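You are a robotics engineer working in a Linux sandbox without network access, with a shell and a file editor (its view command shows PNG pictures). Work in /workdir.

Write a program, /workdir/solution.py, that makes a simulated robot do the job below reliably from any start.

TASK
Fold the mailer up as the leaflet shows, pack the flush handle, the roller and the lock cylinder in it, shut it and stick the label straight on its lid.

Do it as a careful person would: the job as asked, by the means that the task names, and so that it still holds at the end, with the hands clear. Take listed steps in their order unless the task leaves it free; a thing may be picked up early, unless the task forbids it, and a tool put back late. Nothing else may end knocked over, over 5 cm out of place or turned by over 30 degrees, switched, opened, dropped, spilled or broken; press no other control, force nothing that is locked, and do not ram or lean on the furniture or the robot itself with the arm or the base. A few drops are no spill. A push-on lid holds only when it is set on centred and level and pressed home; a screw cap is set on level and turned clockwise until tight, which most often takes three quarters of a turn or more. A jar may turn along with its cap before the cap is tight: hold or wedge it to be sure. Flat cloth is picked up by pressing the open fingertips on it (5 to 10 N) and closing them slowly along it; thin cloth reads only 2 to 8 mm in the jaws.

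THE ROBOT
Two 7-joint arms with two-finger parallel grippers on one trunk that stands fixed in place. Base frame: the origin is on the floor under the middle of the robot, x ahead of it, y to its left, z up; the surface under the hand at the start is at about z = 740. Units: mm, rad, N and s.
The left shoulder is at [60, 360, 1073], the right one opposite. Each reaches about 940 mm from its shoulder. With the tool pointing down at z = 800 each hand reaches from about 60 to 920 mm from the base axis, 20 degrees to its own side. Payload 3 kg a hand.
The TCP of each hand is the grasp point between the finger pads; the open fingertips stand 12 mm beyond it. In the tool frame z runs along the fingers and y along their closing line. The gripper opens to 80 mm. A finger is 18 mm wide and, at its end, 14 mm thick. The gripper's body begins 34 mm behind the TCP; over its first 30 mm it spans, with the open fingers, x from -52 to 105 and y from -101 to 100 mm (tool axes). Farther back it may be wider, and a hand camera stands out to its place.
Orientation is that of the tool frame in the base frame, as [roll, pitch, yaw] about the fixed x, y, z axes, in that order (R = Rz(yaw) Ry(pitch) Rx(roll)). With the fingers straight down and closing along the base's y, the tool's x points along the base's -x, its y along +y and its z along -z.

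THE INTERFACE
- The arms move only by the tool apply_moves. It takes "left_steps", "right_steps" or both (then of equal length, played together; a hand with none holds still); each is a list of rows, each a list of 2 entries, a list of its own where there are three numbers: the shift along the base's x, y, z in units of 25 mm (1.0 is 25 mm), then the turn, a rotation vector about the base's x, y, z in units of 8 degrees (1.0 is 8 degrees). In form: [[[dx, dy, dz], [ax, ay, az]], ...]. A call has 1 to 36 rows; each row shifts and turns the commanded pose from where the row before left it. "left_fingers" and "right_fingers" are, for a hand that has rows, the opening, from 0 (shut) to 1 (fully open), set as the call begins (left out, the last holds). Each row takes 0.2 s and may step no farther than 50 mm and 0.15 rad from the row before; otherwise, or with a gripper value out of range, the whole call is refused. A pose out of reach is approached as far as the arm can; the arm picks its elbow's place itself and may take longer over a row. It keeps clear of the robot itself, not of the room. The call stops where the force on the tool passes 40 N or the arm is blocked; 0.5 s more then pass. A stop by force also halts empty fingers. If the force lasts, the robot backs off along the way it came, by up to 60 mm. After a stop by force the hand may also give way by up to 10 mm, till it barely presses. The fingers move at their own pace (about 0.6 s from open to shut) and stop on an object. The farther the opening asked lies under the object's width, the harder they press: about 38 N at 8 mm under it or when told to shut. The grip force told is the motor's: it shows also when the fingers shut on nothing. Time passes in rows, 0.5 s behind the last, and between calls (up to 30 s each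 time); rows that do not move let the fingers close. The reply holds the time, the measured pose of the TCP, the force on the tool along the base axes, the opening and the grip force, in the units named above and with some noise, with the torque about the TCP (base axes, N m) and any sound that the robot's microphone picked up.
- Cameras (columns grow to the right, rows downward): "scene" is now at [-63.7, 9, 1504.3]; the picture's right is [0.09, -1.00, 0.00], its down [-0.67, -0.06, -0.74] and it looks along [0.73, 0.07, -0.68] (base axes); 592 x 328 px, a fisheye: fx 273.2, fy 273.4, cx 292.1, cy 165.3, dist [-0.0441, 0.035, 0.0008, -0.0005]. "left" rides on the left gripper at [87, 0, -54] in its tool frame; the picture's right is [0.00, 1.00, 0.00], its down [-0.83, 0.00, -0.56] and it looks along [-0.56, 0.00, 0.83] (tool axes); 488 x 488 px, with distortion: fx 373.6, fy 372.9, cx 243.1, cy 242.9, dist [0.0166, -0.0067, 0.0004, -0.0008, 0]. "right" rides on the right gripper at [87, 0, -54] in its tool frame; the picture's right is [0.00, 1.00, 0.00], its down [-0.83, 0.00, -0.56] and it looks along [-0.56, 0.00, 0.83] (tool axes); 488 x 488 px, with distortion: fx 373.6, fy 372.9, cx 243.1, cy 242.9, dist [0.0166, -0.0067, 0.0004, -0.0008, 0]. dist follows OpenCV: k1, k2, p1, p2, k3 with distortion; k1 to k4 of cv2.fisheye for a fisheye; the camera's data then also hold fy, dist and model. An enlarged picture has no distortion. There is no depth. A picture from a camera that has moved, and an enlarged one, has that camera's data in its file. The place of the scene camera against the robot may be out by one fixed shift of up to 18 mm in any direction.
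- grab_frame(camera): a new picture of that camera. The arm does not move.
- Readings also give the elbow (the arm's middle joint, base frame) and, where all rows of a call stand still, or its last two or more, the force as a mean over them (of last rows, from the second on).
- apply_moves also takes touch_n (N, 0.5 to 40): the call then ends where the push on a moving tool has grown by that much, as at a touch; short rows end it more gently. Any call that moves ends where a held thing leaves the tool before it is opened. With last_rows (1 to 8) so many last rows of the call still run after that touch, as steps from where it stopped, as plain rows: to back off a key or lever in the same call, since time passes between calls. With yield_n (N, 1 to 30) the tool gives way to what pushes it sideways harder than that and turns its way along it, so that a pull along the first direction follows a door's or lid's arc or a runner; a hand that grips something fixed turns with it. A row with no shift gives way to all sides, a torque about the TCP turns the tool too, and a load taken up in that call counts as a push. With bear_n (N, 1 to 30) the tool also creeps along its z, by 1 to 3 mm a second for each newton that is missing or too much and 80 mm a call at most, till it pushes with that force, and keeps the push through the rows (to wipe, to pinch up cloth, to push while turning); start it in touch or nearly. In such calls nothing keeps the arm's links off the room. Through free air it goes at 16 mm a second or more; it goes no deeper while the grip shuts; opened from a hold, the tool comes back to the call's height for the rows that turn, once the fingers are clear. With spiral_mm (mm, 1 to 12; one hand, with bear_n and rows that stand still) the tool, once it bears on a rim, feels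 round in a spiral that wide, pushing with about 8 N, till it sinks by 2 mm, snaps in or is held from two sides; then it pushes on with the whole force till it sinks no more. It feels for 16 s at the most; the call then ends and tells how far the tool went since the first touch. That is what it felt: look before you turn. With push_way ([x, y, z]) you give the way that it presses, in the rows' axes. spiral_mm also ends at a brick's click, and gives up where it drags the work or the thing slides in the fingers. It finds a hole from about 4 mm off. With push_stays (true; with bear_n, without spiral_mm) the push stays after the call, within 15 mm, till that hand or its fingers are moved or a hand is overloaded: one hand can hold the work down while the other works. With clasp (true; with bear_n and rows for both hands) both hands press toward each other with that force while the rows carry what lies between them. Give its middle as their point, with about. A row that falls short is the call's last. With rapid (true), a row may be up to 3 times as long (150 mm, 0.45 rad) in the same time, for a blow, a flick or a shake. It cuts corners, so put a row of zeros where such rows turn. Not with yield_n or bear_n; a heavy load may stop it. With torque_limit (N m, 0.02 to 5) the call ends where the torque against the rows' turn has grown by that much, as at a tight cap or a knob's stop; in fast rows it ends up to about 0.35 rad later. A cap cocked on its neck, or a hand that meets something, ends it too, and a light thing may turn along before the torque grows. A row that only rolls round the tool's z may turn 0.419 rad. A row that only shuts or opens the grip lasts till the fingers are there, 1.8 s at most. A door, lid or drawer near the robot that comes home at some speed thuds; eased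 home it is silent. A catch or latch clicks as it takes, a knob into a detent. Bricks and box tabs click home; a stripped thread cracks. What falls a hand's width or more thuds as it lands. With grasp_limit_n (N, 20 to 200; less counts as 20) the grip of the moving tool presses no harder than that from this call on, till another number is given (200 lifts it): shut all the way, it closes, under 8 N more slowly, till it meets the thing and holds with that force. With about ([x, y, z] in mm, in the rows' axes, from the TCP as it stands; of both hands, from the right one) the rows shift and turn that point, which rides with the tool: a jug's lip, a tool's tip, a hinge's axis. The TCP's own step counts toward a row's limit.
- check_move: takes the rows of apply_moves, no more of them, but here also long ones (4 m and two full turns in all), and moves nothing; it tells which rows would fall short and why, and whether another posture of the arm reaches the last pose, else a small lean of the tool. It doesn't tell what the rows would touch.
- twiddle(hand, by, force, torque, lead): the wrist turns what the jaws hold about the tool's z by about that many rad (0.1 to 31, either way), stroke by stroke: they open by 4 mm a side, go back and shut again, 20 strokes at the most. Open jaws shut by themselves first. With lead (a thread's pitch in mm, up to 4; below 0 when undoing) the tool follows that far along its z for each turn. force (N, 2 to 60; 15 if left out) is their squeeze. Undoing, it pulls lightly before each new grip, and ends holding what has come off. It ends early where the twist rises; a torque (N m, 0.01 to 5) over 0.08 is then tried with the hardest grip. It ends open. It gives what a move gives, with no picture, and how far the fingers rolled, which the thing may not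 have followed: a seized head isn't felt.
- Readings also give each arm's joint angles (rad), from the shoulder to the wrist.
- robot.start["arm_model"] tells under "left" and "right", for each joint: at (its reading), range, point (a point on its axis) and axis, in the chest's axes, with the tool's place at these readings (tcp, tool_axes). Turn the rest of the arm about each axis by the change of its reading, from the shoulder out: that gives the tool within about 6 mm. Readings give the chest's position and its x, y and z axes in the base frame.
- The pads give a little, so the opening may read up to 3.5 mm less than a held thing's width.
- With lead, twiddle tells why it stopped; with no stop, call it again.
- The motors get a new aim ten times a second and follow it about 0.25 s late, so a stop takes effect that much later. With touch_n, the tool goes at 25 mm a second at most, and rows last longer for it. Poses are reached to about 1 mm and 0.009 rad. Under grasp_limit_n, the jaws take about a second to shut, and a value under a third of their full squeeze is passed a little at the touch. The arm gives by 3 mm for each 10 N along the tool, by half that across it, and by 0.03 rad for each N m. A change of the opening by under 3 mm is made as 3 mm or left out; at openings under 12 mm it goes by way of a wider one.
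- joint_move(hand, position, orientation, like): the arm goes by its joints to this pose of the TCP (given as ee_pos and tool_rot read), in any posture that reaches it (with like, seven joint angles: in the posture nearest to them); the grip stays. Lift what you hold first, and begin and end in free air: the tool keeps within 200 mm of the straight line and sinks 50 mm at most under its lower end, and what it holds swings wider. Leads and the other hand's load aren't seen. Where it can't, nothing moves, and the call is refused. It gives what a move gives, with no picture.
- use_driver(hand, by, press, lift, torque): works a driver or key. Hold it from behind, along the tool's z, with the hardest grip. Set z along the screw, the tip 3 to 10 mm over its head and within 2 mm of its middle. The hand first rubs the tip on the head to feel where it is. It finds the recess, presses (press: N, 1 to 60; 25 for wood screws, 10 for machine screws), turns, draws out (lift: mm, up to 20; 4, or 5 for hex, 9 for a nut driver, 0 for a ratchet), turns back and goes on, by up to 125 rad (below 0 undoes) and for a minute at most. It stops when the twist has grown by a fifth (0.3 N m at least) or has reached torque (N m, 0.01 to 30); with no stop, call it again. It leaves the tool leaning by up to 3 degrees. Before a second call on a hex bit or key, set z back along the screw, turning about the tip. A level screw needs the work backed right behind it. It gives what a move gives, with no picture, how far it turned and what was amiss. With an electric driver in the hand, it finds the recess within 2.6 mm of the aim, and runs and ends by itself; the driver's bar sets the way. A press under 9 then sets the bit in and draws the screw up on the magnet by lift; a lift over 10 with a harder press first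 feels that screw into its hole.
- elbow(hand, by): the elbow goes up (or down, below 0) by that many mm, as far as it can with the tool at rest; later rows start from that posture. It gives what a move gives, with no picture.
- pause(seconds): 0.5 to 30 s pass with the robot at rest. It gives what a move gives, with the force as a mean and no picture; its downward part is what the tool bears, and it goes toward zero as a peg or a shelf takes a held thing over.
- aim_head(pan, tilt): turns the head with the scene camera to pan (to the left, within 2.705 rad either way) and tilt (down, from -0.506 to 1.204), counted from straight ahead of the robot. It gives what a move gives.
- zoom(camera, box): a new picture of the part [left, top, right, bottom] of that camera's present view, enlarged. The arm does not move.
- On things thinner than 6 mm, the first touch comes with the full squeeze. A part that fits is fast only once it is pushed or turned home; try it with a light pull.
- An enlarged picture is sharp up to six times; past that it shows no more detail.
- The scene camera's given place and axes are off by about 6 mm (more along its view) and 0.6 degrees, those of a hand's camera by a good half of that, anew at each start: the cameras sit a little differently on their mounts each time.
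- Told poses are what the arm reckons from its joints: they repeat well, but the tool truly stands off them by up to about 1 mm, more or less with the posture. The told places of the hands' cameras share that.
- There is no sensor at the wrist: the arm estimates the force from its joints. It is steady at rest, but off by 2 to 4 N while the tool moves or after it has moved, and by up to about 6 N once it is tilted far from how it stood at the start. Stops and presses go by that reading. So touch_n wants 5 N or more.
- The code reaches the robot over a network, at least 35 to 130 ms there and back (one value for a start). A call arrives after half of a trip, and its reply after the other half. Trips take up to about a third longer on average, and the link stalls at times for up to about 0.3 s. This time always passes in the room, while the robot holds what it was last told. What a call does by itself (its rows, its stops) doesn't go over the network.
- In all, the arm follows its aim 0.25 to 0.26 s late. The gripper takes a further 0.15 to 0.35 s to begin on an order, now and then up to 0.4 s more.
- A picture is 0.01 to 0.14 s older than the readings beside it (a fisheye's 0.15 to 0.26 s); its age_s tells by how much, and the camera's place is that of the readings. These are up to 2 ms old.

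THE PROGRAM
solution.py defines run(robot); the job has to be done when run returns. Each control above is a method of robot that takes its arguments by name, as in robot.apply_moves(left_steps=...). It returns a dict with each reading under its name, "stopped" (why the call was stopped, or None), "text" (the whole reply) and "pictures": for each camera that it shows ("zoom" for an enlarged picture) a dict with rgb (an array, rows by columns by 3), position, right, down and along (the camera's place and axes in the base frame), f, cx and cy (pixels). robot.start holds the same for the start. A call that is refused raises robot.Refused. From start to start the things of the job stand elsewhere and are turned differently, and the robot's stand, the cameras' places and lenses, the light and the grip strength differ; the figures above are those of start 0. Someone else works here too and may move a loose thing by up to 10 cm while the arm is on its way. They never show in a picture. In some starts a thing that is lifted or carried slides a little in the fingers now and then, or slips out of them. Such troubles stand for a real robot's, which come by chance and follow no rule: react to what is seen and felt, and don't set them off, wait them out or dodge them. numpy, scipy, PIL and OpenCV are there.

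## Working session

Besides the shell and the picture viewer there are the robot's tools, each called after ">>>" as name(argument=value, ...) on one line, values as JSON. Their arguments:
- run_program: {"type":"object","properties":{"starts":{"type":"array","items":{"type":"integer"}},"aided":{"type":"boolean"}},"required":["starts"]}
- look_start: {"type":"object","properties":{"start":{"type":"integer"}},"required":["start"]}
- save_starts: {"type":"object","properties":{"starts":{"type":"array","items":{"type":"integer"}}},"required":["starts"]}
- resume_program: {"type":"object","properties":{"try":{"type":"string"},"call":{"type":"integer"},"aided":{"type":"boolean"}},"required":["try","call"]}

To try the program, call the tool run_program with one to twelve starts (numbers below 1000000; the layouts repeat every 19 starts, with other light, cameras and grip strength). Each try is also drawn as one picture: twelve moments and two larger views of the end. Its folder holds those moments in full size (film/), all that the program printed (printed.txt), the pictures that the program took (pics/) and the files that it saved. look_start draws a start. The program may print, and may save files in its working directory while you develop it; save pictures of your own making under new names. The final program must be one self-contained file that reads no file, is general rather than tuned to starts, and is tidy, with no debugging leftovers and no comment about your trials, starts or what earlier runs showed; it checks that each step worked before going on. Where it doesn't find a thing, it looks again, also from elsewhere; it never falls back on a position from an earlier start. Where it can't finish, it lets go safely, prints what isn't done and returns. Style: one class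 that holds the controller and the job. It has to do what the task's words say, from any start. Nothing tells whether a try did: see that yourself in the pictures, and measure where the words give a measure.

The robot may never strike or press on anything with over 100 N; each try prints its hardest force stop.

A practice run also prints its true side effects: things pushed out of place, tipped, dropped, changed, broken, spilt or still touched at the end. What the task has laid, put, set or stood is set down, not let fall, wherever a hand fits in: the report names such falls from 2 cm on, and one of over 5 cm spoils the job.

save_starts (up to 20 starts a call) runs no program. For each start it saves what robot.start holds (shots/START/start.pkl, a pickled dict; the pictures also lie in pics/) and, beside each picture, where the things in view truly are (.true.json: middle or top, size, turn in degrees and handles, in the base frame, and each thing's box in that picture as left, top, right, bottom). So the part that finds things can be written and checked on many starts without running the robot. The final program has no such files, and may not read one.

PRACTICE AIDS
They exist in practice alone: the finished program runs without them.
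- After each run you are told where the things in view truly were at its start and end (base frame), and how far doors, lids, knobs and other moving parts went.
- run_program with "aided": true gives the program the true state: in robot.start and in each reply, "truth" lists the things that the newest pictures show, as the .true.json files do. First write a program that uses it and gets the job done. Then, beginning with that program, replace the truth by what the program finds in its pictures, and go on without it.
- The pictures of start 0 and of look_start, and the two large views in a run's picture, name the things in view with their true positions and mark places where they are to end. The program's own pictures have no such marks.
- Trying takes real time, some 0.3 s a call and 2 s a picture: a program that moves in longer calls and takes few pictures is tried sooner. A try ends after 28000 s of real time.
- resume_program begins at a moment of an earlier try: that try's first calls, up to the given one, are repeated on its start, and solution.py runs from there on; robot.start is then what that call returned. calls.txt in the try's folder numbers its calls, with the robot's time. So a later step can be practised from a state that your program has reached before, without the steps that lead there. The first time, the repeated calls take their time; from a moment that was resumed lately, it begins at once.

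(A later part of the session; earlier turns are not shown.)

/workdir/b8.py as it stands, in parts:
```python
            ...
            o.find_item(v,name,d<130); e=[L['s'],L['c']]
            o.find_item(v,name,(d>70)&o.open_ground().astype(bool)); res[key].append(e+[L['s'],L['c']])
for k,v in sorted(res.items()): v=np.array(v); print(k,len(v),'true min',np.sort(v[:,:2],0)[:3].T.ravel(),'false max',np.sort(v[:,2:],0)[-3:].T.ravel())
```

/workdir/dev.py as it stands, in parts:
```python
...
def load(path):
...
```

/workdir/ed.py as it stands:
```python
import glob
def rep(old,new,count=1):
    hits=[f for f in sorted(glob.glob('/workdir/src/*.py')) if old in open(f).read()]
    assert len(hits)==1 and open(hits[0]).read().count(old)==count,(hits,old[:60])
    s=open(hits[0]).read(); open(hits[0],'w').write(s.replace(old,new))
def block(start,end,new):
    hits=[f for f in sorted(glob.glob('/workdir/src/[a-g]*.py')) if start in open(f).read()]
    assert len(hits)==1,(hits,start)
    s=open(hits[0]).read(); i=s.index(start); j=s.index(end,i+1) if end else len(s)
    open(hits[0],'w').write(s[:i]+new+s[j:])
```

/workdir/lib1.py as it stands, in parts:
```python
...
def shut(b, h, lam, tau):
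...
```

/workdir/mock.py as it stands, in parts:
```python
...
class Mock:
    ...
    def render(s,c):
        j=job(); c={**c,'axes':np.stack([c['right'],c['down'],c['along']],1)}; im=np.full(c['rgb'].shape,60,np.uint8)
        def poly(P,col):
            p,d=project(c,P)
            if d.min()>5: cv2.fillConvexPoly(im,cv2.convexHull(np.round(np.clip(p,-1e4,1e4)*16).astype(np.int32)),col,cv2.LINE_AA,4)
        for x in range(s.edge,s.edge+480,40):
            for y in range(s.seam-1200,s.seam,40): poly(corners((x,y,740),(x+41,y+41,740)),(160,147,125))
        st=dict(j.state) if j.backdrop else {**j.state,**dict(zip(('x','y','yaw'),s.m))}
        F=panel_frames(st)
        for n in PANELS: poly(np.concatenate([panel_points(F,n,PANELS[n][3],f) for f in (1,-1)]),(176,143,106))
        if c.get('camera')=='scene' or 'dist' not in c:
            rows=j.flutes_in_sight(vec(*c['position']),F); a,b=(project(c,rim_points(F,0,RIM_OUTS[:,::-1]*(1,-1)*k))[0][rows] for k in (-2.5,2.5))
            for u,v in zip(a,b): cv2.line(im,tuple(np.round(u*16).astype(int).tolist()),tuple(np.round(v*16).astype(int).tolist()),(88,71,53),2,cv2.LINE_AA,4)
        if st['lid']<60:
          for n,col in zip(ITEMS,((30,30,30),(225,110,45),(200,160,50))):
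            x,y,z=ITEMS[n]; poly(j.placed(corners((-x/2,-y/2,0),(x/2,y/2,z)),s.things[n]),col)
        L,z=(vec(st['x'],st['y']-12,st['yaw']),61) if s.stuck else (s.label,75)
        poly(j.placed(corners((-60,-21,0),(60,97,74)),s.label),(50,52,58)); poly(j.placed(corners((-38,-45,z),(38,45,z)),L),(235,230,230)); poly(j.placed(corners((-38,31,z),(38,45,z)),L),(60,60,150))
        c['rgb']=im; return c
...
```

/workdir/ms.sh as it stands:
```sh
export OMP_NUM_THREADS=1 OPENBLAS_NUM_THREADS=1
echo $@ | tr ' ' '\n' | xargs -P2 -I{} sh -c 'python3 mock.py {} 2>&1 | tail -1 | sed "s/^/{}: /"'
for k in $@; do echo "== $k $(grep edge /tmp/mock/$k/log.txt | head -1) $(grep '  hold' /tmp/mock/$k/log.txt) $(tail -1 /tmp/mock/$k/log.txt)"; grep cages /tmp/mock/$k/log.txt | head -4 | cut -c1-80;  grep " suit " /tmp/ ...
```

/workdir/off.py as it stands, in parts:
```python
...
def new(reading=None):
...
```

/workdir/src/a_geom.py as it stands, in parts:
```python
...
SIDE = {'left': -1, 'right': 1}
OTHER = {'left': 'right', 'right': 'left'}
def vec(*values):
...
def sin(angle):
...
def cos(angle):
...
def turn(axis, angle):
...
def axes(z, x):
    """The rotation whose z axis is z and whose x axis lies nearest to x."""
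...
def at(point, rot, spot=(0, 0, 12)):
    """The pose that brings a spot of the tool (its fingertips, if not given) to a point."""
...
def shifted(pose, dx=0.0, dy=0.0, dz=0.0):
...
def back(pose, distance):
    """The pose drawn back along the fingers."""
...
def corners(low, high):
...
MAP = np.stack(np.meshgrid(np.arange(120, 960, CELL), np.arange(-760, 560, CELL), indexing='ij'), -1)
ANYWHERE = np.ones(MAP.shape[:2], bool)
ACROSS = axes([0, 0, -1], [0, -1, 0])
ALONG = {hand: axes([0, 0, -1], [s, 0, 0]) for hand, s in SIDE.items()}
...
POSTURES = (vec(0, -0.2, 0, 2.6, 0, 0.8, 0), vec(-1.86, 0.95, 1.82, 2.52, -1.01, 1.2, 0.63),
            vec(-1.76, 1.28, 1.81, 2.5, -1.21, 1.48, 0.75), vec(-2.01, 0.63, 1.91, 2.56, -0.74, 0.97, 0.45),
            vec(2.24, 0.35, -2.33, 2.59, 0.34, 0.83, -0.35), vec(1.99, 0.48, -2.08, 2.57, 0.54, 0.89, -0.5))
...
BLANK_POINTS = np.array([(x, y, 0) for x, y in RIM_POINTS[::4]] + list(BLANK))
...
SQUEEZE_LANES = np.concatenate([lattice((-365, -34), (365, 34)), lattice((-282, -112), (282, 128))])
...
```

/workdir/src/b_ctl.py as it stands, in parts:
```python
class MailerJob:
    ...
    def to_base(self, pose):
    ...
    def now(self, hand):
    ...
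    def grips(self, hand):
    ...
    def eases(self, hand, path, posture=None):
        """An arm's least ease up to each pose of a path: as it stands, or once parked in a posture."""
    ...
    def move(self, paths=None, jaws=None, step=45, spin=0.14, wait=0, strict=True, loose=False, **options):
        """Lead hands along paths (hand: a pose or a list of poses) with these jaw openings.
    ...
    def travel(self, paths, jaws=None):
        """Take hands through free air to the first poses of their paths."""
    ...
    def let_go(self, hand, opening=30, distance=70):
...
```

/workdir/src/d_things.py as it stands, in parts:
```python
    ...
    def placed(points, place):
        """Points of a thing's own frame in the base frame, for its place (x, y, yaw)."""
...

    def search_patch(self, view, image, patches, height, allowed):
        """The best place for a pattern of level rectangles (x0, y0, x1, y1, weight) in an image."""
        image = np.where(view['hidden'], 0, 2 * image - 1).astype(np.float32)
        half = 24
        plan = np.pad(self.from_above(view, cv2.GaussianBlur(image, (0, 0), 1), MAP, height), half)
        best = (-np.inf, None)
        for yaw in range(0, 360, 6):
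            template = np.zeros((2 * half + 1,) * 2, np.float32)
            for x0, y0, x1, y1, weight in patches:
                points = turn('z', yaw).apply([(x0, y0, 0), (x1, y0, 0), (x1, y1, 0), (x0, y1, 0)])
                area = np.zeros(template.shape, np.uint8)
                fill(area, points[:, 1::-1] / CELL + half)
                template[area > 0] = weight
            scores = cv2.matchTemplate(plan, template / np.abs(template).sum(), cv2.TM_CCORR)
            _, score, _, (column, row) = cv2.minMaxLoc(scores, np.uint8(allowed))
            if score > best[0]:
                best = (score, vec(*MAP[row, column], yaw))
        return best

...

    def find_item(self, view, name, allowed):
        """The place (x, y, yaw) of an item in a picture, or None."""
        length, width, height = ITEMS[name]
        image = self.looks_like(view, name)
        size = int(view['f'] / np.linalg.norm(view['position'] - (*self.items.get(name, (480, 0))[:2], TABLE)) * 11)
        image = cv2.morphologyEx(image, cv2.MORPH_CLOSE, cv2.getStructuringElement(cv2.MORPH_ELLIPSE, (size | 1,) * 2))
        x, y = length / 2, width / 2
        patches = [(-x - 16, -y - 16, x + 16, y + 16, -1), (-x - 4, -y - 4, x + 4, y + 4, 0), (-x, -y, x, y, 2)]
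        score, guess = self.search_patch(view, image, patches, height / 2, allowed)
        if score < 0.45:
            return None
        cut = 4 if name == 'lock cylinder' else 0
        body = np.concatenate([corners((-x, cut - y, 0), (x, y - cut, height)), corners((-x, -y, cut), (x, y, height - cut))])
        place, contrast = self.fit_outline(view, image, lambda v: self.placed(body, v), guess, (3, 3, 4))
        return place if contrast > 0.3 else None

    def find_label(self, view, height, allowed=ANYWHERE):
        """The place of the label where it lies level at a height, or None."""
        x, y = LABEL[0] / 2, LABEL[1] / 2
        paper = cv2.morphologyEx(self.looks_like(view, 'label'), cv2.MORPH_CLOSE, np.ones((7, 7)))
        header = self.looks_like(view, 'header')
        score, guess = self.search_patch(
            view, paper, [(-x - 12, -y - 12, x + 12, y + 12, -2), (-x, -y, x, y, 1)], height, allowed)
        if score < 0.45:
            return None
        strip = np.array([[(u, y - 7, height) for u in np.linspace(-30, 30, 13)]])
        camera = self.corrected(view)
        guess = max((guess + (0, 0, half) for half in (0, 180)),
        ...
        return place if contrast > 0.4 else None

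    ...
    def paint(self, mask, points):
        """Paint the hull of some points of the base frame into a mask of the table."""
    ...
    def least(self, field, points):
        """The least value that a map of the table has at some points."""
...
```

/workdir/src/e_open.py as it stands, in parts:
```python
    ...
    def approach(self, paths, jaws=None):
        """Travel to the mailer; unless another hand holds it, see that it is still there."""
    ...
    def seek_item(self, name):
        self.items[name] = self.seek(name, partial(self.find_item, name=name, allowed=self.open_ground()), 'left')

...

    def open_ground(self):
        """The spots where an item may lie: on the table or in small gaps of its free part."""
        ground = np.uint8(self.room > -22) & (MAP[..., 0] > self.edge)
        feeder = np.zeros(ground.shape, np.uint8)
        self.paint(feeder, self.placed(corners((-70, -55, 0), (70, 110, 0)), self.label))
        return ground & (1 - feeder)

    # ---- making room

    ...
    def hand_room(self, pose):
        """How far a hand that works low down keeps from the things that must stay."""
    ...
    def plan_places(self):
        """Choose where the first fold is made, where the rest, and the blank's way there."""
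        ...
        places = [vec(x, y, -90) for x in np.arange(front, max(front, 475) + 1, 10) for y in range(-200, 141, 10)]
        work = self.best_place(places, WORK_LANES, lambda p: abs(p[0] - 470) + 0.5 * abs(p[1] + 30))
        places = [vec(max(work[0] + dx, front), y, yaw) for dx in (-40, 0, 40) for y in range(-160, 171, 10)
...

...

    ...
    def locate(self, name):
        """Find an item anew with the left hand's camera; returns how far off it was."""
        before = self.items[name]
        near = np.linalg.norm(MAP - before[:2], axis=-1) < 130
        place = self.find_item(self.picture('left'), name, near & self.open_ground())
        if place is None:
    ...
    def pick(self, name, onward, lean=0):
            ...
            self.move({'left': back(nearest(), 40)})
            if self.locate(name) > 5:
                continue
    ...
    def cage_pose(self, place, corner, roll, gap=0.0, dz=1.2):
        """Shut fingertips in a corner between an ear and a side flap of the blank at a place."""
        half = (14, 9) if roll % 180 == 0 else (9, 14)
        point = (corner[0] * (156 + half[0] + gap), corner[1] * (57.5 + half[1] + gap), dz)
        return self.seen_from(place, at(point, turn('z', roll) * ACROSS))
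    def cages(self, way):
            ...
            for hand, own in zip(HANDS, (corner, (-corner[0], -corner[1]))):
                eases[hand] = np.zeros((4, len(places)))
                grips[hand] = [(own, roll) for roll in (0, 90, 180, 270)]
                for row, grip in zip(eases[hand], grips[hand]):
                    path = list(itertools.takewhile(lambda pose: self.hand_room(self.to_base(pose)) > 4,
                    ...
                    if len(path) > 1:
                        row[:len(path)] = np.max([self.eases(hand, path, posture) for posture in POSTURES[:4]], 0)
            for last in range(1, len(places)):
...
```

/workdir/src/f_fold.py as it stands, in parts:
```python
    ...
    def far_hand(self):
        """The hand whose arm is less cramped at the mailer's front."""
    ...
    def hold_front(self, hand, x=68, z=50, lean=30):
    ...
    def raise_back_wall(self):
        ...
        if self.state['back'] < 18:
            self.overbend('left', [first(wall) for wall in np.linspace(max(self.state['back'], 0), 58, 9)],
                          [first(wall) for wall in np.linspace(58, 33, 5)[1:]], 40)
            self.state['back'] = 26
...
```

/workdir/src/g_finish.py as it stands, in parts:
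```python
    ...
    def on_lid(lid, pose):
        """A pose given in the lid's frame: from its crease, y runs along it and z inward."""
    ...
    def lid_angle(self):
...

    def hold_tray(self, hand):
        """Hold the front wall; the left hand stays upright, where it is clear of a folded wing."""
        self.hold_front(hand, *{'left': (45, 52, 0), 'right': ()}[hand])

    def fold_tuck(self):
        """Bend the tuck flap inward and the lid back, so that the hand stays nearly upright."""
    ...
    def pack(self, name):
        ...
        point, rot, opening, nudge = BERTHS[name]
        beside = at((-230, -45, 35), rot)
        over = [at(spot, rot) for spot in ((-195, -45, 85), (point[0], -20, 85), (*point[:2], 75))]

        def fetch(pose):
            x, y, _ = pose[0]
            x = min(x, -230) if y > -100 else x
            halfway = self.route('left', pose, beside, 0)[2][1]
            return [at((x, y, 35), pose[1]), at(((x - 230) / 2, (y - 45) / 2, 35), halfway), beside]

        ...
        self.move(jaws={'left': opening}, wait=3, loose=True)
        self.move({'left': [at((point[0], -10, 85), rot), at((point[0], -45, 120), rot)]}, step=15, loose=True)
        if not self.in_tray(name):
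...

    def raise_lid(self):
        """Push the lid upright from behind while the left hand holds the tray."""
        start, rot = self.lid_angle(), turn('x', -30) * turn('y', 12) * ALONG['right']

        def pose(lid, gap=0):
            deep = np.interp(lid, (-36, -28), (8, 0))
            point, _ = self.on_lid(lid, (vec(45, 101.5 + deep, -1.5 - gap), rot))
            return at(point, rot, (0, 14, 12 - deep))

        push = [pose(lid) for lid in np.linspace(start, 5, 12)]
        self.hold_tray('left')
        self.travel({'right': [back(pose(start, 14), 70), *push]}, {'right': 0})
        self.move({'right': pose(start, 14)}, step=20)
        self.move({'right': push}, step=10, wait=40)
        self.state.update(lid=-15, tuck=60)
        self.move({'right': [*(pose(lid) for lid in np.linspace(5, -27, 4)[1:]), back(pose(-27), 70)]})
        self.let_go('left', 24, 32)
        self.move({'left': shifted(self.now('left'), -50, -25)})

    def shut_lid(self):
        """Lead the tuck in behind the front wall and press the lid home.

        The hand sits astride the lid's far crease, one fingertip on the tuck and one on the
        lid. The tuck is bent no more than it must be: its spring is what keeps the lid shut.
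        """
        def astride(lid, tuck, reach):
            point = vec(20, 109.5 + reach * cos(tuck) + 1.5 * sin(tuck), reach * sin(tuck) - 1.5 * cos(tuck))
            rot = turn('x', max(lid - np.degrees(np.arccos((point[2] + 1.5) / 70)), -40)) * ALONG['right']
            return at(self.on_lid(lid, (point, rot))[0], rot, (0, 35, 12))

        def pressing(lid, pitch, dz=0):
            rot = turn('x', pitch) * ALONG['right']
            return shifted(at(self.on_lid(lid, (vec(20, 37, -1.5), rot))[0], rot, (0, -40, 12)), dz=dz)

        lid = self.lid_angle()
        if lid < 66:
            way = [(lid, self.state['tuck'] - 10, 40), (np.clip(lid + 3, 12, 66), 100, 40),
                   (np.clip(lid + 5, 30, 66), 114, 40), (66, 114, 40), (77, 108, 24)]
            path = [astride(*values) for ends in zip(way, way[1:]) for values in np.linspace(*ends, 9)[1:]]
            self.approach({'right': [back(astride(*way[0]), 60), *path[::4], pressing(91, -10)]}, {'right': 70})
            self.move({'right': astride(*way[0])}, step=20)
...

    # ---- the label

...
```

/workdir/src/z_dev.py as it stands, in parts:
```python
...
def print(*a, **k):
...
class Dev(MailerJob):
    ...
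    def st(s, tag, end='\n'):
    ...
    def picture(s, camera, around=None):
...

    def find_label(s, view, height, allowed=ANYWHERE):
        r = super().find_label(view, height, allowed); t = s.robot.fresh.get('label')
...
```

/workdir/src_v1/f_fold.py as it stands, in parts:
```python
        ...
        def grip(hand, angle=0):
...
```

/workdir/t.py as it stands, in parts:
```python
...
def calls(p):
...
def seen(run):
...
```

```bash
cd /workdir; sed -n '/^16 /,$p;/^15 /,/^16 /p' /tmp/mock/1/log.txt | grep -v "EASE\|posture" | head -8 | cut -c1-150; python3 - <<'E'
from t import *
S=list(calls('/tmp/mock/1/seen.pkl'))
for s in S:
    if 'pack' in s['where'] or 'aside' in s['where'] or 'pick' in s['where']: print(s['view']['n'],s['view']['camera'],np.round(s['reading']['left_ee_pos']),s['items']['flush handle'],s['where'][:60])
    if s['view']['n']>420: break
E
cat >> b8.py <<'E'
E
sed -i "s/o.find_item(v,name,(d>70)&o.open_ground().astype(bool)); res/q=o.find_item(v,name,(d>70)\&o.open_ground().astype(bool)); q is not None and print(S['file'],name,np.round(e,2),round(L['s'],2),round(L['c'],2),q,{n[:2]:np.round(x['centre'][:2]) for n,x in S['truth'].items() if n in ITEMS or n=='mailer'}); res/" b8.py; python3 b8.py 090 | cut -c1-230 | sed 's/array//g'
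```

```text
15 folding the right wing @396 t=742 cpu=23
  [413] look 0.98 [420.8  26.6 -90.1] Rwing=88
16 packing the flush handle @413 t=782 cpu=24
16 packing the flush handle @413 t=782 cpu=24
  [415] suit left 0.08 True [575. 291. 857.] suit:2018 < travel:554 < pick:1263 < pack:1720
  [418] suit left 0.06 True [546. 386. 857.] suit:2018 < travel:554 < pick:1263 < pack:1720
  [423] suit left 0.08 True [501. 388. 857.] suit:2018 < travel:554 < pick:1263 < pack:1720
  [428] suit left -0.06 True [459. 388. 857.] suit:2018 < travel:554 < pick:1263 < pack:1720
29 left [356. 152. 857.] [277.4  242.04  56.28] picture:2033 < locate:1241 < locate:2066 < pick:1264
31 left [362. 152. 797.] [277.4  242.04  56.28] picture:2033 < locate:1241 < locate:2066 < pick:1267
34 left [357. 153. 857.] [277.4  242.04  56.28] picture:2033 < locate:1241 < locate:2066 < pick:1264
36 left [363. 152. 797.] [277.4  242.04  56.28] picture:2033 < locate:1241 < locate:2066 < pick:1267
39 left [357. 153. 857.] [277.4  242.04  56.28] picture:2033 < locate:1241 < locate:2066 < pick:1264
41 left [363. 152. 797.] [277.4  242.04  56.28] picture:2033 < locate:1241 < locate:2066 < pick:1267
46 left [357. 153. 857.] [277.4  242.04  56.28] picture:2033 < locate:1241 < locate:2066 < pick:1264
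48 left [363. 152. 797.] [277.4  242.04  56.28] picture:2033 < locate:1241 < locate:2066 < pick:1267
51 left [357. 153. 857.] [277.4  242.04  56.28] picture:2033 < locate:1241 < locate:2066 < pick:1264
53 left [358. 153. 797.] [277.4  242.04  56.28] picture:2033 < locate:1241 < locate:2066 < pick:1267
62 left [512. 300. 853.] [277.4  242.04  56.28] picture:2033 < locate:1241 < locate:2066 < set_aside:1304
67 left [302. 279. 839.] [277.4  242.04  56.28] picture:2033 < locate:1241 < locate:2066 < pick:1264
69 left [283. 252. 790.] [277.02 243.51  56.06] picture:2033 < locate:1241 < locate:2066 < pick:1267
78 left [628. 321. 836.] [592. 300.  30.] picture:2033 < locate:1241 < locate:2066 < set_aside:1304
417 left [575. 291. 857.] [592.28 300.51  29.94] picture:2033 < locate:1241 < locate:2066 < pick:1264
420 left [546. 386. 857.] [565.66 385.62   0.04] picture:2033 < locate:1241 < locate:2066 < pick:1264
425 left [501. 388. 857.] [521.46 387.58   0.1 ] picture:2033 < locate:1241 < locate:2066 < pick:1264
runs/090_start0/pics/026_zoom.png flush handle [0.86 0.78] 0.64 0.34 [ 350.81 -569.38   -0.77] {'ma': ([426., -71.]), 'fl': ([552., 188.]), 'ro': ([304., 232.]), 'lo': ([402., 248.])}
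runs/090_start0/pics/026_zoom.png lock cylinder [0.76 0.69] 0.55 0.45 [ 817.53 -199.17  171.8 ] {'ma': ([426., -71.]), 'fl': ([552., 188.]), 'ro': ([304., 232.]), 'lo': ([402., 248.])}
runs/090_start1/pics/026_zoom.png flush handle [0.94 0.81] 0.64 0.32 [ 357.53 -567.53   -0.19] {'ma': ([396., -66.]), 'fl': ([277., 243.]), 'ro': ([629., 297.]), 'lo': ([359., 152.])}
runs/090_start1/pics/026_zoom.png lock cylinder [0.81 0.77] 0.79 0.43 [ 736.74 -161.84  183.21] {'ma': ([396., -66.]), 'fl': ([277., 243.]), 'ro': ([629., 297.]), 'lo': ([359., 152.])}
runs/090_start3/pics/031_zoom.png flush handle [0.9  0.82] 0.63 0.31 [ 387.6  -568.02    1.6 ] {'ma': ([476., -72.]), 'fl': ([442., 304.]), 'ro': ([335., 265.]), 'lo': ([551., 308.])}
runs/090_start5/pics/026_zoom.png flush handle [0.86 0.77] 0.63 0.36 [ 354.53 -568.89   -0.91] {'ma': ([345., -52.]), 'fl': ([593., 179.]), 'ro': ([427., 229.]), 'lo': ([317., 222.])}
runs/090_start6/pics/026_zoom.png flush handle [0.84 0.78] 0.61 0.47 [ 545.91 -572.17  153.07] {'ma': ([ 402., -124.]), 'fl': ([366., 139.]), 'ro': ([604., 125.]), 'lo': ([514., 182.])}
runs/090_start6/pics/026_zoom.png lock cylinder [0.73 0.65] 0.63 0.51 [ 839.11 -313.2    -4.95] {'ma': ([ 402., -124.]), 'fl': ([366., 139.]), 'ro': ([604., 125.]), 'lo': ([514., 182.])}
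runs/090_start7/pics/026_zoom.png flush handle [0.81 0.79] 0.62 0.44 [ 711.89 -292.4   165.85] {'ma': ([569., 109.]), 'fl': ([752., 292.]), 'ro': ([483., 333.]), 'lo': ([568., 284.])}
runs/090_start9/pics/026_zoom.png lock cylinder [0.78 0.71] 0.8 0.47 [ 770.74 -419.92  162.55] {'ma': ([ 395., -151.]), 'fl': ([588.,  89.]), 'ro': ([361., 120.]), 'lo': ([462., 160.])}
('flush handle', 'left') 27 true min [0.74 0.83 0.84 0.52 0.59 0.59] false max [0.41 0.52 0.62 0.   0.1  0.22]
('flush handle', 'scene') 12 true min [0.8  0.81 0.84 0.77 0.78 0.78] false max [0.64 0.64 0.65 0.36 0.44 0.47]
('lock cylinder', 'left') 33 true min [0.73 0.74 0.74 0.44 0.45 0.45] false max [0.29 0.3  0.31 0.   0.   0.  ]
('lock cylinder', 'scene') 12 true min [0.64 0.65 0.73 0.56 0.6  0.65] false max [0.63 0.79 0.8  0.45 0.47 0.51]
('roller', 'left') 28 true min [0.75 0.76 0.76 0.65 0.69 0.69] false max [0.3  0.31 0.32 0.   0.   0.  ]
('roller', 'scene') 12 true min [0.68 0.74 0.76 0.52 0.52 0.53] false max [0.27 0.27 0.27 0.   0.   0.  ]
```

```bash
cd /workdir; python3 - <<'E'
from ed import *
rep("if self.locate(name) > 5:","if self.locate(name) > 10:")
block("    def open_ground(self","    # ---- making room",'''    def open_ground(self):
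        """The spots in the left arm's reach where an item may lie: on the free table or in its small gaps."""
        feeder = np.zeros(MAP.shape[:2], np.uint8)
        self.paint(feeder, self.placed(corners((-70, -55, 0), (70, 110, 0)), self.label))
        in_reach = np.linalg.norm(MAP - self.arms['left']['point'][0][:2], axis=-1) < 810
        return (self.room > -22) & (MAP[..., 0] > self.edge) & in_reach & (feeder == 0)

''')
rep("""        if score < 0.45:
            return None
        cut =""","""        if score < 0.52:
            return None
        cut =""")
rep("return place if contrast > 0.3 else None","return place if contrast > 0.33 else None")
s=open('mock.py').read().replace("for y in range(s.seam-1200,s.seam,40): poly(corners((x,y,740),(x+41,y+41,740)),(160,147,125))","for y in range(s.seam-1200,s.seam+280,40): poly(corners((x,y,740),(x+41,y+41,740)),(160,147,125) if y<s.seam else (100,170,130))"); open('mock.py','w').write(s)
E
python3 build.py; sh ms.sh 1 9 7 10 14 15 16 17 | cut -c1-150 | grep -v "rock_forward\|pinch\|raise_flap"
```

```text
9: Not done: packing the flush handle, packing the roller, packing the lock cylinder, raising the lid, shutting t
1: Not done: packing the flush handle, packing the roller, packing the lock cylinder, raising the lid, shutting t
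14: Not done: making room, creasing the right inner wall, creasing the left inner wall, creasing the front wall, f
== 1   edge 232.0 start [395.9 -66.2 -52. ] stage [386.  20. -90.] work [426.  30. -90.] 9  end @497 t=956
  cages 9 [(6, {'left': ((-1, 1), 90), 'right': ((1, -1), 270)}), (8, {'left': (
  cages 3 [(2, {'left': ((-1, 1), 0), 'right': ((1, -1), 180)}), (2, {'left': ((
  [79] suit right 0.43 True [ 344. -188.  812.] suit < <genexpr> < slide_blank < make_room
  [82] suit right 0.43 True [ 344. -188.  812.] suit < slide_blank
  [393] suit left 0.08 True [575. 291. 857.] suit < pick < pack
  [399] suit left 0.15 True [727. 233. 857.] suit < pick < pack
  [402] suit left 0.15 True [728. 276. 857.] suit < pick < pack
  [405] suit left 0.14 True [728. 319. 857.] suit < pick < pack
  [410] suit left 0.10 True [728. 327. 857.] suit < pick < pack
  [413] suit left 0.08 True [727. 325. 857.] suit < pick < pack
  [420] suit left 0.10 True [728. 326. 857.] suit < pick < pack
  [425] suit left 0.13 True [727. 325. 857.] suit < pick < pack
  [430] suit left 0.10 True [728. 327. 857.] suit < pick < pack
  [433] suit left 0.08 True [727. 324. 857.] suit < pick < pack
  [436] suit left 0.09 True [728. 327. 857.] suit < pick < pack
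  [439] suit left 0.08 True [727. 325. 857.] suit < pick < pack
  [446] suit left 0.10 True [728. 334. 857.] suit < pick < pack
  [451] suit left 0.12 True [727. 333. 857.] suit < pick < pack
  [456] suit left 0.11 True [728. 336. 857.] suit < pick < pack
  [459] suit left 0.08 True [727. 334. 857.] suit < pick < pack
  [462] suit left 0.09 True [728. 343. 857.] suit < pick < pack
  [465] suit left 0.08 True [727. 341. 857.] suit < pick < pack
  [472] suit left 0.10 True [728. 343. 857.] suit < pick < pack
  [477] suit left 0.12 True [727. 343. 857.] suit < pick < pack
  [482] suit left 0.10 True [728. 352. 857.] suit < pick < pack
  [485] suit left 0.09 True [727. 312. 857.] suit < pick < pack
  [488] suit left 0.09 True [727. 317. 857.] suit < pick < pack
  [491] suit left 0.09 True [728. 319. 857.] suit < pick < pack
== 9   edge 228.0 start [ 395.  -151.1  -76.9] stage [ 412. -120. -100.] work [412. -60. -90.] 8  end @528 t=1015
  cages 8 [(7, {'left': ((-1, -1), 270), 'right': ((1, 1), 0)}), (6, {'left': ((
  [403] suit left 0.36 True [718. 170. 857.] suit < pick < pack
  [413] suit left 0.36 True [718. 175. 857.] suit < pick < pack
  [423] suit left 0.36 True [718. 174. 857.] suit < pick < pack
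  [436] suit left 0.36 True [718. 174. 857.] suit < pick < pack
  [446] suit left 0.36 True [718. 173. 857.] suit < pick < pack
  [456] suit left 0.36 True [718. 173. 857.] suit < pick < pack
  [469] suit left 0.36 True [718. 175. 857.] suit < pick < pack
  [479] suit left 0.36 True [718. 175. 857.] suit < pick < pack
  [489] suit left 0.36 True [718. 175. 857.] suit < pick < pack
  [502] suit left 0.36 True [718. 174. 857.] suit < pick < pack
  [512] suit left 0.36 True [718. 173. 857.] suit < pick < pack
  [522] suit left 0.36 True [718. 175. 857.] suit < pick < pack
== 7   edge 368.0 start [569.4 109.1 162. ] stage [472.  70. 270.] work [472.  70. -90.] 23   hold (0, 1) end @541 t=1005
  cages 23 [(3, {'left': ((1, -1), 0), 'right': ((-1, 1), 270)}), (4, {'left': (
  cages 20 [(19, {'left': ((-1, -1), 0), 'right': ((1, 1), 90)}), (18, {'left': 
  [478] suit right 0.42 True [675.   6. 906.] suit < raise_lid
  [494] suit right -11.34 True [609.  47. 973.] suit < shut_lid
== 10   edge 316.0 start [ 530.6 -124.   -85.9] stage [470. -70. -90.] work [470. -30. -90.] 7   hold (0, 1) end @508 t=966
  cages 7 [(6, {'left': ((-1, -1), 0), 'right': ((1, 1), 270)}), (6, {'left': ((
  [398] suit left 0.44 True [356. 195. 857.] suit < pick < pack
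== 14   edge 244.0 start [ 373.9 -122.   -94. ] stage [ 438.  -30. -120.] work [438. -30. -90.] 13  end @104 t=106
  cages 13 []
  cages 13 []
  cages 13 []
  cages 13 []
== 15   edge 396.0 start [ 535.7 -100.9 -111. ] stage [480. -10. -90.] work [480. -10. -90.] 7   hold (0, 1) end @507 t=956
  cages 7 [(6, {'left': ((-1, -1), 0), 'right': ((1, 1), 0)}), (6, {'left': ((-1
== 16   edge 232.0 start [ 335.1 -154.  -103. ] stage [ 386.  -60. -100.] work [426. -30. -90.] 7   hold (0, -1) end @541 t=1018
  cages 7 [(6, {'left': ((-1, -1), 0), 'right': ((1, 1), 90)}), (3, {'left': ((-
  [73] suit right 0.35 True [ 372. -338.  812.] suit < <genexpr> < slide_blank < make_room
  [76] suit right 0.35 True [ 372. -338.  812.] suit < slide_blank
  [425] suit left 0.30 True [312. 194. 857.] suit < pick < pack
== 17   edge 240.0 start [ 391.6 -113.1  -82. ] stage [394. -20. -90.] work [434. -20. -90.] 6   hold (0, -1) end @552 t=1041
  cages 6 [(5, {'left': ((-1, -1), 180), 'right': ((1, 1), 270)}), (3, {'left': 
  [43] suit left 0.35 True [356. 237. 857.] suit < pick < set_aside
  [59] suit left 0.42 True [328. 164. 857.] suit < pick < set_aside
  [398] suit left 0.44 True [541. 265. 857.] suit < pick < pack
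  [457] suit left 0.23 True [321. 235. 857.] suit < pick < pack
```

```bash
cd /workdir; python3 - <<'E'
from ed import *
rep("_, score, _, (column, row) = cv2.minMaxLoc(scores, np.uint8(allowed))","_, score, _, (column, row) = cv2.minMaxLoc(scores * likely)")
rep("def search_patch(self, view, image, patches, height, allowed):","def search_patch(self, view, image, patches, height, likely):")
rep("def find_item(self, view, name, allowed):","def find_item(self, view, name, likely):")
rep("patches, height / 2, allowed)","patches, height / 2, likely)")
rep('''"""The place (x, y, yaw) of an item in a picture, or None."""''','''"""The place (x, y, yaw) of an item in a picture, or None; likely weights the table's spots."""''')
rep("def find_label(self, view, height, allowed=ANYWHERE):","def find_label(self, view, height, likely=1):")
rep("(-x, -y, x, y, 1)], height, allowed)","(-x, -y, x, y, 1)], height, likely)")
rep("ANYWHERE = np.ones(MAP.shape[:2], bool)\n","")
rep("def find_label(s, view, height, allowed=ANYWHERE):","def find_label(s, view, height, allowed=1):")
rep("name=name, allowed=self.open_ground()","name=name, likely=self.open_ground()")
rep("""        near = np.linalg.norm(MAP - before[:2], axis=-1) < 130
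        place = self.find_item(self.picture('left'), name, near & self.open_ground())""",
"""        near = np.interp(np.linalg.norm(MAP - before[:2], axis=-1), (0, 125, 135), (1, 0.8, 0))
        place = self.find_item(self.picture('left'), name, near * self.open_ground())""")
rep("abs(p[0] - 470) + 0.5 * abs(p[1] + 30)","abs(p[0] - 458) + 0.5 * abs(p[1] + 18)")
rep("np.linspace(max(self.state['back'], 0), 58, 9)","np.linspace(max(self.state['back'], 0), 61, 9)")
rep("np.linspace(58, 33, 5)","np.linspace(61, 34, 5)")
block("    def hold_tray(self","    def fold_tuck",'''    def hold_tray(self, hand):
        """Hold the front wall; once a wing is folded, the hand stays upright to be clear of it."""
        self.hold_front(hand, *((45, 52, 0) if self.state['left wing'] > 45 else ()))

''')
block("    def raise_lid(self","    # ---- the label",'''    def raise_lid(self):
        """Push the lid upright from behind while the other hand holds the tray."""
        holder = self.far_hand()
        hand, s = OTHER[holder], -SIDE[holder]
        start, rot = self.lid_angle(), turn('x', -30) * turn('y', s * 12) * ALONG[hand]

        def pose(lid, gap=0):
            deep = np.interp(lid, (-36, -28), (8, 0))
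            point, _ = self.on_lid(lid, (vec(s * 45, 101.5 + deep, -1.5 - gap), rot))
            return at(point, rot, (0, s * 14, 12 - deep))

        push = [pose(lid) for lid in np.linspace(start, 5, 12)]
        self.hold_tray(holder)
        self.travel({hand: [back(pose(start, 14), 70), *push]}, {hand: 0})
        self.move({hand: pose(start, 14)}, step=20)
        self.move({hand: push}, step=10, wait=40)
        self.state.update(lid=-15, tuck=60)
        self.move({hand: [*(pose(lid) for lid in np.linspace(5, -27, 4)[1:]), back(pose(-27), 70)]})
        self.let_go(holder, 24, 32)
        self.move({holder: shifted(self.now(holder), -s * 50, -25)})

    def shut_lid(self):
        """Lead the tuck in behind the front wall and press the lid home.

        The hand sits astride the lid's far crease, one fingertip on the tuck and one on the
        lid. The tuck is bent no more than it must be: its spring is what keeps the lid shut.
        """
        hand = OTHER[self.far_hand()]
        s, lid = SIDE[hand], self.lid_angle()

        def astride(lid, tuck, reach):
            point = vec(s * 20, 109.5 + reach * cos(tuck) + 1.5 * sin(tuck), reach * sin(tuck) - 1.5 * cos(tuck))
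            rot = turn('x', max(lid - np.degrees(np.arccos((point[2] + 1.5) / 70)), -40)) * ALONG[hand]
            return at(self.on_lid(lid, (point, rot))[0], rot, (0, s * 35, 12))

        def pressing(lid, pitch, dz=0):
            rot = turn('x', pitch) * ALONG[hand]
            return shifted(at(self.on_lid(lid, (vec(s * 20, 37, -1.5), rot))[0], rot, (0, -s * 40, 12)), dz=dz)

        if lid < 66:
            way = [(lid, self.state['tuck'] - 10, 40), (np.clip(lid + 3, 12, 66), 100, 40),
                   (np.clip(lid + 5, 30, 66), 114, 40), (66, 114, 40), (77, 108, 24)]
            path = [astride(*values) for ends in zip(way, way[1:]) for values in np.linspace(*ends, 9)[1:]]
            self.approach({hand: [back(astride(*way[0]), 45), *path[::4], pressing(91, -10)]}, {hand: 70})
            self.move({hand: astride(*way[0])}, step=20)
            self.state['lid'] = 40
            self.move({hand: path}, step=8, loose=True)
        else:
            self.approach({hand: [pressing(79, 2, 40), pressing(91, -10)]}, {hand: 80})
        self.move({hand: pressing(79, 2)}, {hand: 80}, step=4, wait=2, loose=True)
        self.move({hand: [pressing(83, -10), pressing(91, -10, -3)]}, step=4, wait=50, loose=True)
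        self.state.update({'lid': 90, 'tuck': 90, 'left wing': 90, 'right wing': 90})
        self.move({hand: shifted(self.now(hand), dz=60)}, step=10, loose=True)

''')
E
cat > b9.py <<'E'
from t import *
import pickle
K=int(sys.argv[1]); st=pickle.load(open(f'shots/{K}/start.pkl','rb')); o=new(st); o.arms=st['arm_model']
d=pickle.load(open(sys.argv[2],'rb')); o.__dict__.update(d); o.hold=None
way,work=o.plan_places(); print(way[0],way[-1],work)
for p in way[::3]: print(p,'room %.0f'%o.least(o.room,o.placed(BLANK_POINTS,p)))
for corner in itertools.product((-1,1),repeat=2):
    print(corner,[[round(o.hand_room(o.to_base(o.cage_pose(p,corner,r)))) for p in way[:7:2]] for r in (0,90,180,270)])
for x in (398,418,438,458,478):
  print(x,[[round(min(o.least(o.room,o.placed(BLANK_POINTS,(x,y,yaw))),o.least(o.head_room,o.placed(SQUEEZE_LANES,(x,y,yaw))))) for y in (-90,-60,-30,0,30)] for yaw in (-120,-110,-100,-90)])
E
python3 b9.py 14 /tmp/mock/14/ck_23.pkl 2>&1 | tail -20 || ls /tmp/mock/14
```

```text
Traceback (most recent call last):
  File "/workdir/b9.py", line 4, in <module>
    d=pickle.load(open(sys.argv[2],'rb')); o.__dict__.update(d); o.hold=None
                  ~~~~^^^^^^^^^^^^^^^^^^
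FileNotFoundError: [Errno 2] No such file or directory: '/tmp/mock/14/ck_23.pkl'
```

```bash
cd /workdir; ls /tmp/mock/14; python3 b9.py 14 /tmp/mock/14/ck_100.pkl 2>&1 | tail -20
```

```text
calls.pkl
ck_00.pkl
ck_01.pkl
ck_02.pkl
ck_03.pkl
ck_04.pkl
ck_05.pkl
ck_06.pkl
ck_07.pkl
ck_08.pkl
ck_09.pkl
ck_10.pkl
ck_100.pkl
ck_11.pkl
ck_12.pkl
ck_13.pkl
ck_14.pkl
ck_15.pkl
ck_16.pkl
ck_17.pkl
ck_18.pkl
ck_19.pkl
log.txt
seen.pkl
[ 373.43 -122.15  -93.92] [ 438.  -20. -120.] [438. -20. -90.]
[ 373.43 -122.15  -93.92] room 49
[ 375.08 -113.22 -106.96] room 67
[ 378.7  -104.89 -120.  ] room 52
[ 408.35  -62.44 -120.  ] room 42
[ 438.  -20. -120.] room 12
(-1, -1) [[169, 154, 146, 145], [224, 209, 188, 172], [169, 154, 146, 145], [164, 150, 144, 144]]
(-1, 1) [[178, 183, 162, 128], [169, 142, 120, 101], [164, 138, 117, 101], [169, 142, 120, 101]]
(1, -1) [[61, 102, 145, 187], [74, 103, 123, 147], [61, 102, 119, 139], [89, 103, 123, 147]]
(1, 1) [[-9, 6, 24, 55], [-12, 6, 26, 36], [-9, 6, 24, 37], [46, 42, 29, 36]]
398 [[25, 51, 21, -13, -43], [5, 29, -5, -35, -65], [-9, 1, -15, -45, -75], [-52, -26, -15, -45, -75]]
418 [[18, 32, 21, -13, -43], [-6, 25, -5, -35, -65], [-17, -10, -15, -45, -75], [-60, -33, -15, -45, -75]]
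438 [[10, 12, 12, -13, -43], [-12, 5, -5, -35, -65], [-32, -18, -15, -45, -75], [-66, -40, -15, -45, -75]]
458 [[-12, -12, -12, -13, -43], [-19, -19, -19, -35, -65], [-50, -24, -19, -45, -75], [-66, -39, -15, -45, -75]]
478 [[-32, -32, -32, -32, -43], [-39, -39, -39, -39, -65], [-59, -39, -39, -45, -75], [-66, -38, -31, -45, -75]]
```

```bash
cd /workdir; grep -h "locate\|NOT unmoved\|slip" runs/090_start*/log.txt | grep -v " < " | cut -c1-130 | head -20; python3 - <<'E'
from ed import *
rep("""        half = (14, 9) if roll % 180 == 0 else (9, 14)
""","""        half = np.abs(turn('z', roll).as_matrix()[:2, :2]) @ (14, 9) - 1.5 * abs(sin(2 * roll))
""")
rep("""                eases[hand] = np.zeros((4, len(places)))
                grips[hand] = [(own, roll) for roll in (0, 90, 180, 270)]
""","""                grips[hand] = [(own, roll) for roll in range(0, 360, 45)]
                eases[hand] = np.zeros((len(grips[hand]), len(places)))
""")
rep("""row[:len(path)] = np.max([self.eases(hand, path, posture) for posture in POSTURES[:4]], 0)""",
"""row[:len(path)] = np.max([self.eases(hand, path, posture) for posture in POSTURES[:3]], 0)
                        row -= 0.15 * abs(sin(2 * grip[1]))""")
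s=open('mock.py').read().replace("for x in range(s.edge,s.edge+480,40):","for x in range(s.edge,s.edge+720,40):").replace("if y<s.seam else","if y<s.seam and (x<s.edge+480 or y>90) else"); open('mock.py','w').write(s)
E
python3 build.py; sh ms.sh 1 9 7 14 3 12 | cut -c1-150 | grep -v "rock_forward\|pinch\|raise_flap"
```

```text
  [46] locate lock cylinder [407.2 245.1  96.7] changed inf err [ 5.2 -2.9] 2
  [49] locate lock cylinder [397.6 246.9  94.2] changed 10 err [-4.4 -1.1] -1
  [53] locate lock cylinder [406.7 246.8  94.8] changed inf err [ 4.7 -1.2] -0
  [78] locate roller [308.3 229.8  59. ] changed 4 err [ 4.3 -2.2] -0
  [28] locate lock cylinder [471.  184.  134.1] changed 5 err [4. 3.] 0
  [44] locate roller [373.8 148.2 123.1] changed 5 err [-1.2 -2.8] 0
  [61] locate lock cylinder [513.2 227.  111.6] changed 4 err [4.2 3. ] 1
  [52] locate roller [332.  260.9  96.5] changed 4 err [-3.  -4.1] 0
  [70] locate roller [332.  261.6  96.4] changed 5 err [-3.  -3.4] 0
  [109] locate roller [331.9 261.2  96.7] changed 4 err [-3.1 -3.8] 1
  [468] locate flush handle [482.4  31.7  88.6] changed inf err [ 2.4 14.7] 3
  [474] locate flush handle [482.1  15.3  87.2] changed inf err [ 2.1 -1.7] 1
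  [479] locate flush handle [482.2  15.7  86.8] changed inf err [ 2.2 -1.3] 1
  [484] locate flush handle [482.4  15.5  87. ] changed inf err [ 2.4 -1.5] 1
  [489] locate flush handle [482.4  15.7  86.8] changed inf err [ 2.4 -1.3] 1
  [494] locate flush handle [482.1  15.6  87.2] changed inf err [ 2.1 -1.4] 1
  [504] locate flush handle [482.3  15.6  86.9] changed inf err [ 2.3 -1.4] 1
  [509] locate flush handle [482.4  15.4  86.8] changed inf err [ 2.4 -1.6] 1
  [514] locate flush handle [482.2  15.6  86.8] changed inf err [ 2.2 -1.4] 1
  [519] locate flush handle [482.4  15.2  87.1] changed inf err [ 2.4 -1.8] 1
== 1   edge 232.0 start [395.9 -66.2 -52. ] stage [406.  20. -90.] work [406.  30. -90.] 13   hold (25, -1) end @519 t=1014
  cages 13 [(12, {'left': ((-1, -1), 180), 'right': ((1, 1), 270)}), (6, {'left'
  [59] suit left 0.44 True [230.  28. 812.] suit < <genexpr> < slide_blank < make_room
  [63] suit left 0.44 True [230.  28. 812.] suit < slide_blank
  [379] suit left -0.39 True [552. 285. 857.] suit < pick < pack
  [403] suit left 0.04 True [628. 296. 857.] suit < pick < pack
  [426] suit left 0.34 True [692. 196. 857.] suit < pick < pack
== 9   edge 228.0 start [ 395.  -151.1  -76.9] stage [ 362. -120. -100.] work [402. -60. -90.] 9   hold (45, -1) end @562 t=1050
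  cages 9 [(8, {'left': ((-1, -1), 270), 'right': ((1, 1), 0)}), (6, {'left': ((
  [407] suit left -1.51 True [255. 526. 857.] suit < pick < pack
  [446] suit left 0.09 True [268. 150. 857.] suit < pick < pack
== 7   edge 368.0 start [569.4 109.1 162. ] stage [462.  70. 270.] work [462.  70. -90.] 23   hold (0, 1) end @542 t=1009
  cages 23 [(3, {'left': ((1, -1), 0), 'right': ((-1, 1), 270)}), (4, {'left': (
  cages 20 [(19, {'left': ((-1, -1), 0), 'right': ((1, 1), 90)}), (18, {'left': 
  [411] suit left 0.37 True [711. 305. 857.] suit < pick < pack
== 14   edge 244.0 start [ 373.9 -122.   -94. ] stage [ 378.  -60. -100.] work [418. -20. -90.] 4   hold (25, -1) end @539 t=1019
  cages 4 [(3, {'left': ((-1, -1), 0), 'right': ((1, 1), 315)})]
  [401] suit left 0.26 True [674. 177. 857.] suit < pick < pack
== 3   edge 284.0 start [476.4 -71.9 133. ] stage [458. -10. 240.] work [458. -10. -90.] 28   hold (45, -1) end @524 t=995
  cages 28 [(14, {'left': ((1, -1), 0), 'right': ((-1, 1), 90)}), (12, {'left': 
  cages 14 [(13, {'left': ((-1, -1), 90), 'right': ((1, 1), 270)}), (12, {'left'
  [412] suit left 0.28 True [364. 290. 857.] suit < pick < pack
== 12   edge 244.0 start [455.4  38.1 170. ] stage [378.   0. 260.] work [418.   0. -90.] 19   hold (25, -1) end @554 t=1053
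  cages 19 [(3, {'left': ((1, -1), 270), 'right': ((-1, 1), 90)})]
  cages 16 [(15, {'left': ((-1, -1), 270), 'right': ((1, 1), 270)}), (12, {'left
  [73] suit left 0.41 True [301. 144. 812.] suit < <genexpr> < slide_blank < make_room
  [76] suit left 0.41 True [301. 144. 812.] suit < slide_blank
  [415] suit left 0.09 True [714. 287. 857.] suit < pick < pack
  [523] suit right 0.35 True [ 371. -409.  872.] suit < peel_label < put_label_on
  [524] suit right 0.35 True [ 371. -409.  872.] suit < peel_label < put_label_on
```

```bash
cd /workdir; for k in 1 12 7; do sed -n '/^16 /,/^19 /p' /tmp/mock/$k/log.txt | grep -v "look\|in_tray\| ease " | sed 's/:[0-9][0-9]*//g' | cut -c1-120; done
```

```text
16 packing the flush handle @377 t=750 cpu=24
  [378] posture left 0 off 0.00
  [379] suit left -0.39 True [552. 285. 857.] suit < travel < pick < pack
   EASE left 0.32 [ 0.1  0.3  0.4  3.   0.7 -0.3 -1.7] carry < pack
   EASE left 0.05 [ 2.   0.6 -1.   2.6  1.1  0.3 -1.6] carry < pack
   EASE left -0.07 [ 1.9  0.5 -2.1  2.6  0.5  0.9 -0.6] park < suit < suit < travel
  [396] posture left 0 off 0.00
17 packing the roller @401 t=792 cpu=26
  [402] posture left 3 off 0.00
  [403] suit left 0.04 True [628. 296. 857.] suit < travel < pick < pack
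   EASE left 0.10 [-1.5  1.2  1.3  2.8 -1.7  1.1  1.3] carry < pack
   EASE left -0.01 [-0.5  1.3  1.4  2.2 -1.4  1.2  1.7] carry < pack
18 packing the lock cylinder @424 t=834 cpu=27
  [425] posture left 0 off 0.00
  [426] suit left 0.34 True [692. 196. 857.] suit < travel < pick < pack
   EASE left 0.33 [ 0.4  0.1 -0.1  3.   0.2  0.   0.2] carry < pack
   EASE left 0.33 [ 0.8  0.2 -0.   2.6  0.   0.4  0.8] carry < pack
19 raising the lid @446 t=865 cpu=29
16 packing the flush handle @413 t=801 cpu=24
  [414] posture left 5 off 0.00
  [415] suit left 0.09 True [714. 287. 857.] suit < travel < pick < pack
   EASE left 0.45 [ 0.8  0.8 -0.7  1.8  0.7  0.9 -1.3] travel < pick < pack
   EASE left 0.05 [ 1.   0.3 -0.3  2.7  2.  -0.1 -2.8] carry < pack
   EASE left -0.65 [ 0.3  0.6  0.7  2.1  2.2 -0.7 -3. ] carry < pack
   EASE left -0.56 [ 0.4  0.7  0.6  2.1  2.  -0.6 -2.9] set_down < pack
   EASE left -0.01 [ 0.4  0.7  0.6  2.1  2.  -0.6 -2.9] pack
   EASE left -0.76 [ 0.3  0.5  0.8  2.2  2.3 -0.7 -3. ] pack
   EASE left -2.81 [-0.6  0.3  0.6  2.   3.  -0.9 -3.1] park < suit < suit < travel
  [432] posture left 0 off 0.00
17 packing the roller @437 t=839 cpu=25
  [438] posture left 1 off 0.00
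  [439] suit left 0.66 True [644. 255. 857.] suit < travel < pick < pack
18 packing the lock cylinder @459 t=870 cpu=26
  [460] posture left 1 off 0.00
  [461] suit left 0.68 True [525. 286. 857.] suit < travel < pick < pack
19 raising the lid @481 t=903 cpu=28
16 packing the flush handle @410 t=789 cpu=25
  [411] suit left 0.37 True [711. 305. 857.] suit < travel < pick < pack
   EASE left 0.36 [-0.8  0.9  1.3  2.5 -1.6  0.9 -0. ] carry < pack
17 packing the roller @431 t=817 cpu=26
18 packing the lock cylinder @452 t=845 cpu=27
19 raising the lid @473 t=870 cpu=28
```

```bash
cd /workdir; python3 - <<'E'
from ed import *
rep("""        beside = at((-230, -45, 35), rot)
        over = [at(spot, rot) for spot in ((-195, -45, 85), (point[0], -20, 85), (*point[:2], 75))]
""","""        upright = axes([0, 0, -1], rot.apply([1, 0, 0]))
        beside = at((-215, -10, 35), upright)
        over = [at((-185, -25, 85), upright), at((point[0], -40, 85), rot), at((*point[:2], 75), rot)]
""")
rep("""            x = min(x, -230) if y > -100 else x
""","""            x = min(x, -235) if y > -100 else x
""")
rep("at(((x - 230) / 2, (y - 45) / 2, 35), halfway)","at(((x - 235) / 2, y / 2, 35), halfway)")
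rep("[at((point[0], -10, 85), rot), at((point[0], -45, 120), rot)]","[at((point[0], -10, 85), rot), at((point[0], -35, 120), upright)]")
E
python3 build.py; sh ms.sh 1 12 | cut -c1-150 | grep -v "rock_forward\|pinch\|raise_flap"
```

```text
== 1   edge 232.0 start [395.9 -66.2 -52. ] stage [406.  20. -90.] work [406.  30. -90.] 13   hold (25, -1) end @516 t=1000
  cages 13 [(12, {'left': ((-1, -1), 180), 'right': ((1, 1), 270)}), (6, {'left'
  [59] suit left 0.44 True [230.  28. 812.] suit < <genexpr> < slide_blank < make_room
  [63] suit left 0.44 True [230.  28. 812.] suit < slide_blank
== 12   edge 244.0 start [455.4  38.1 170. ] stage [378.   0. 260.] work [418.   0. -90.] 19   hold (25, -1) end @550 t=1040
  cages 19 [(3, {'left': ((1, -1), 270), 'right': ((-1, 1), 90)})]
  cages 16 [(15, {'left': ((-1, -1), 270), 'right': ((1, 1), 270)}), (12, {'left
  [73] suit left 0.41 True [301. 144. 812.] suit < <genexpr> < slide_blank < make_room
  [76] suit left 0.41 True [301. 144. 812.] suit < slide_blank
  [519] suit right 0.35 True [ 371. -409.  872.] suit < peel_label < put_label_on
  [520] suit right 0.35 True [ 371. -409.  872.] suit < peel_label < put_label_on
```

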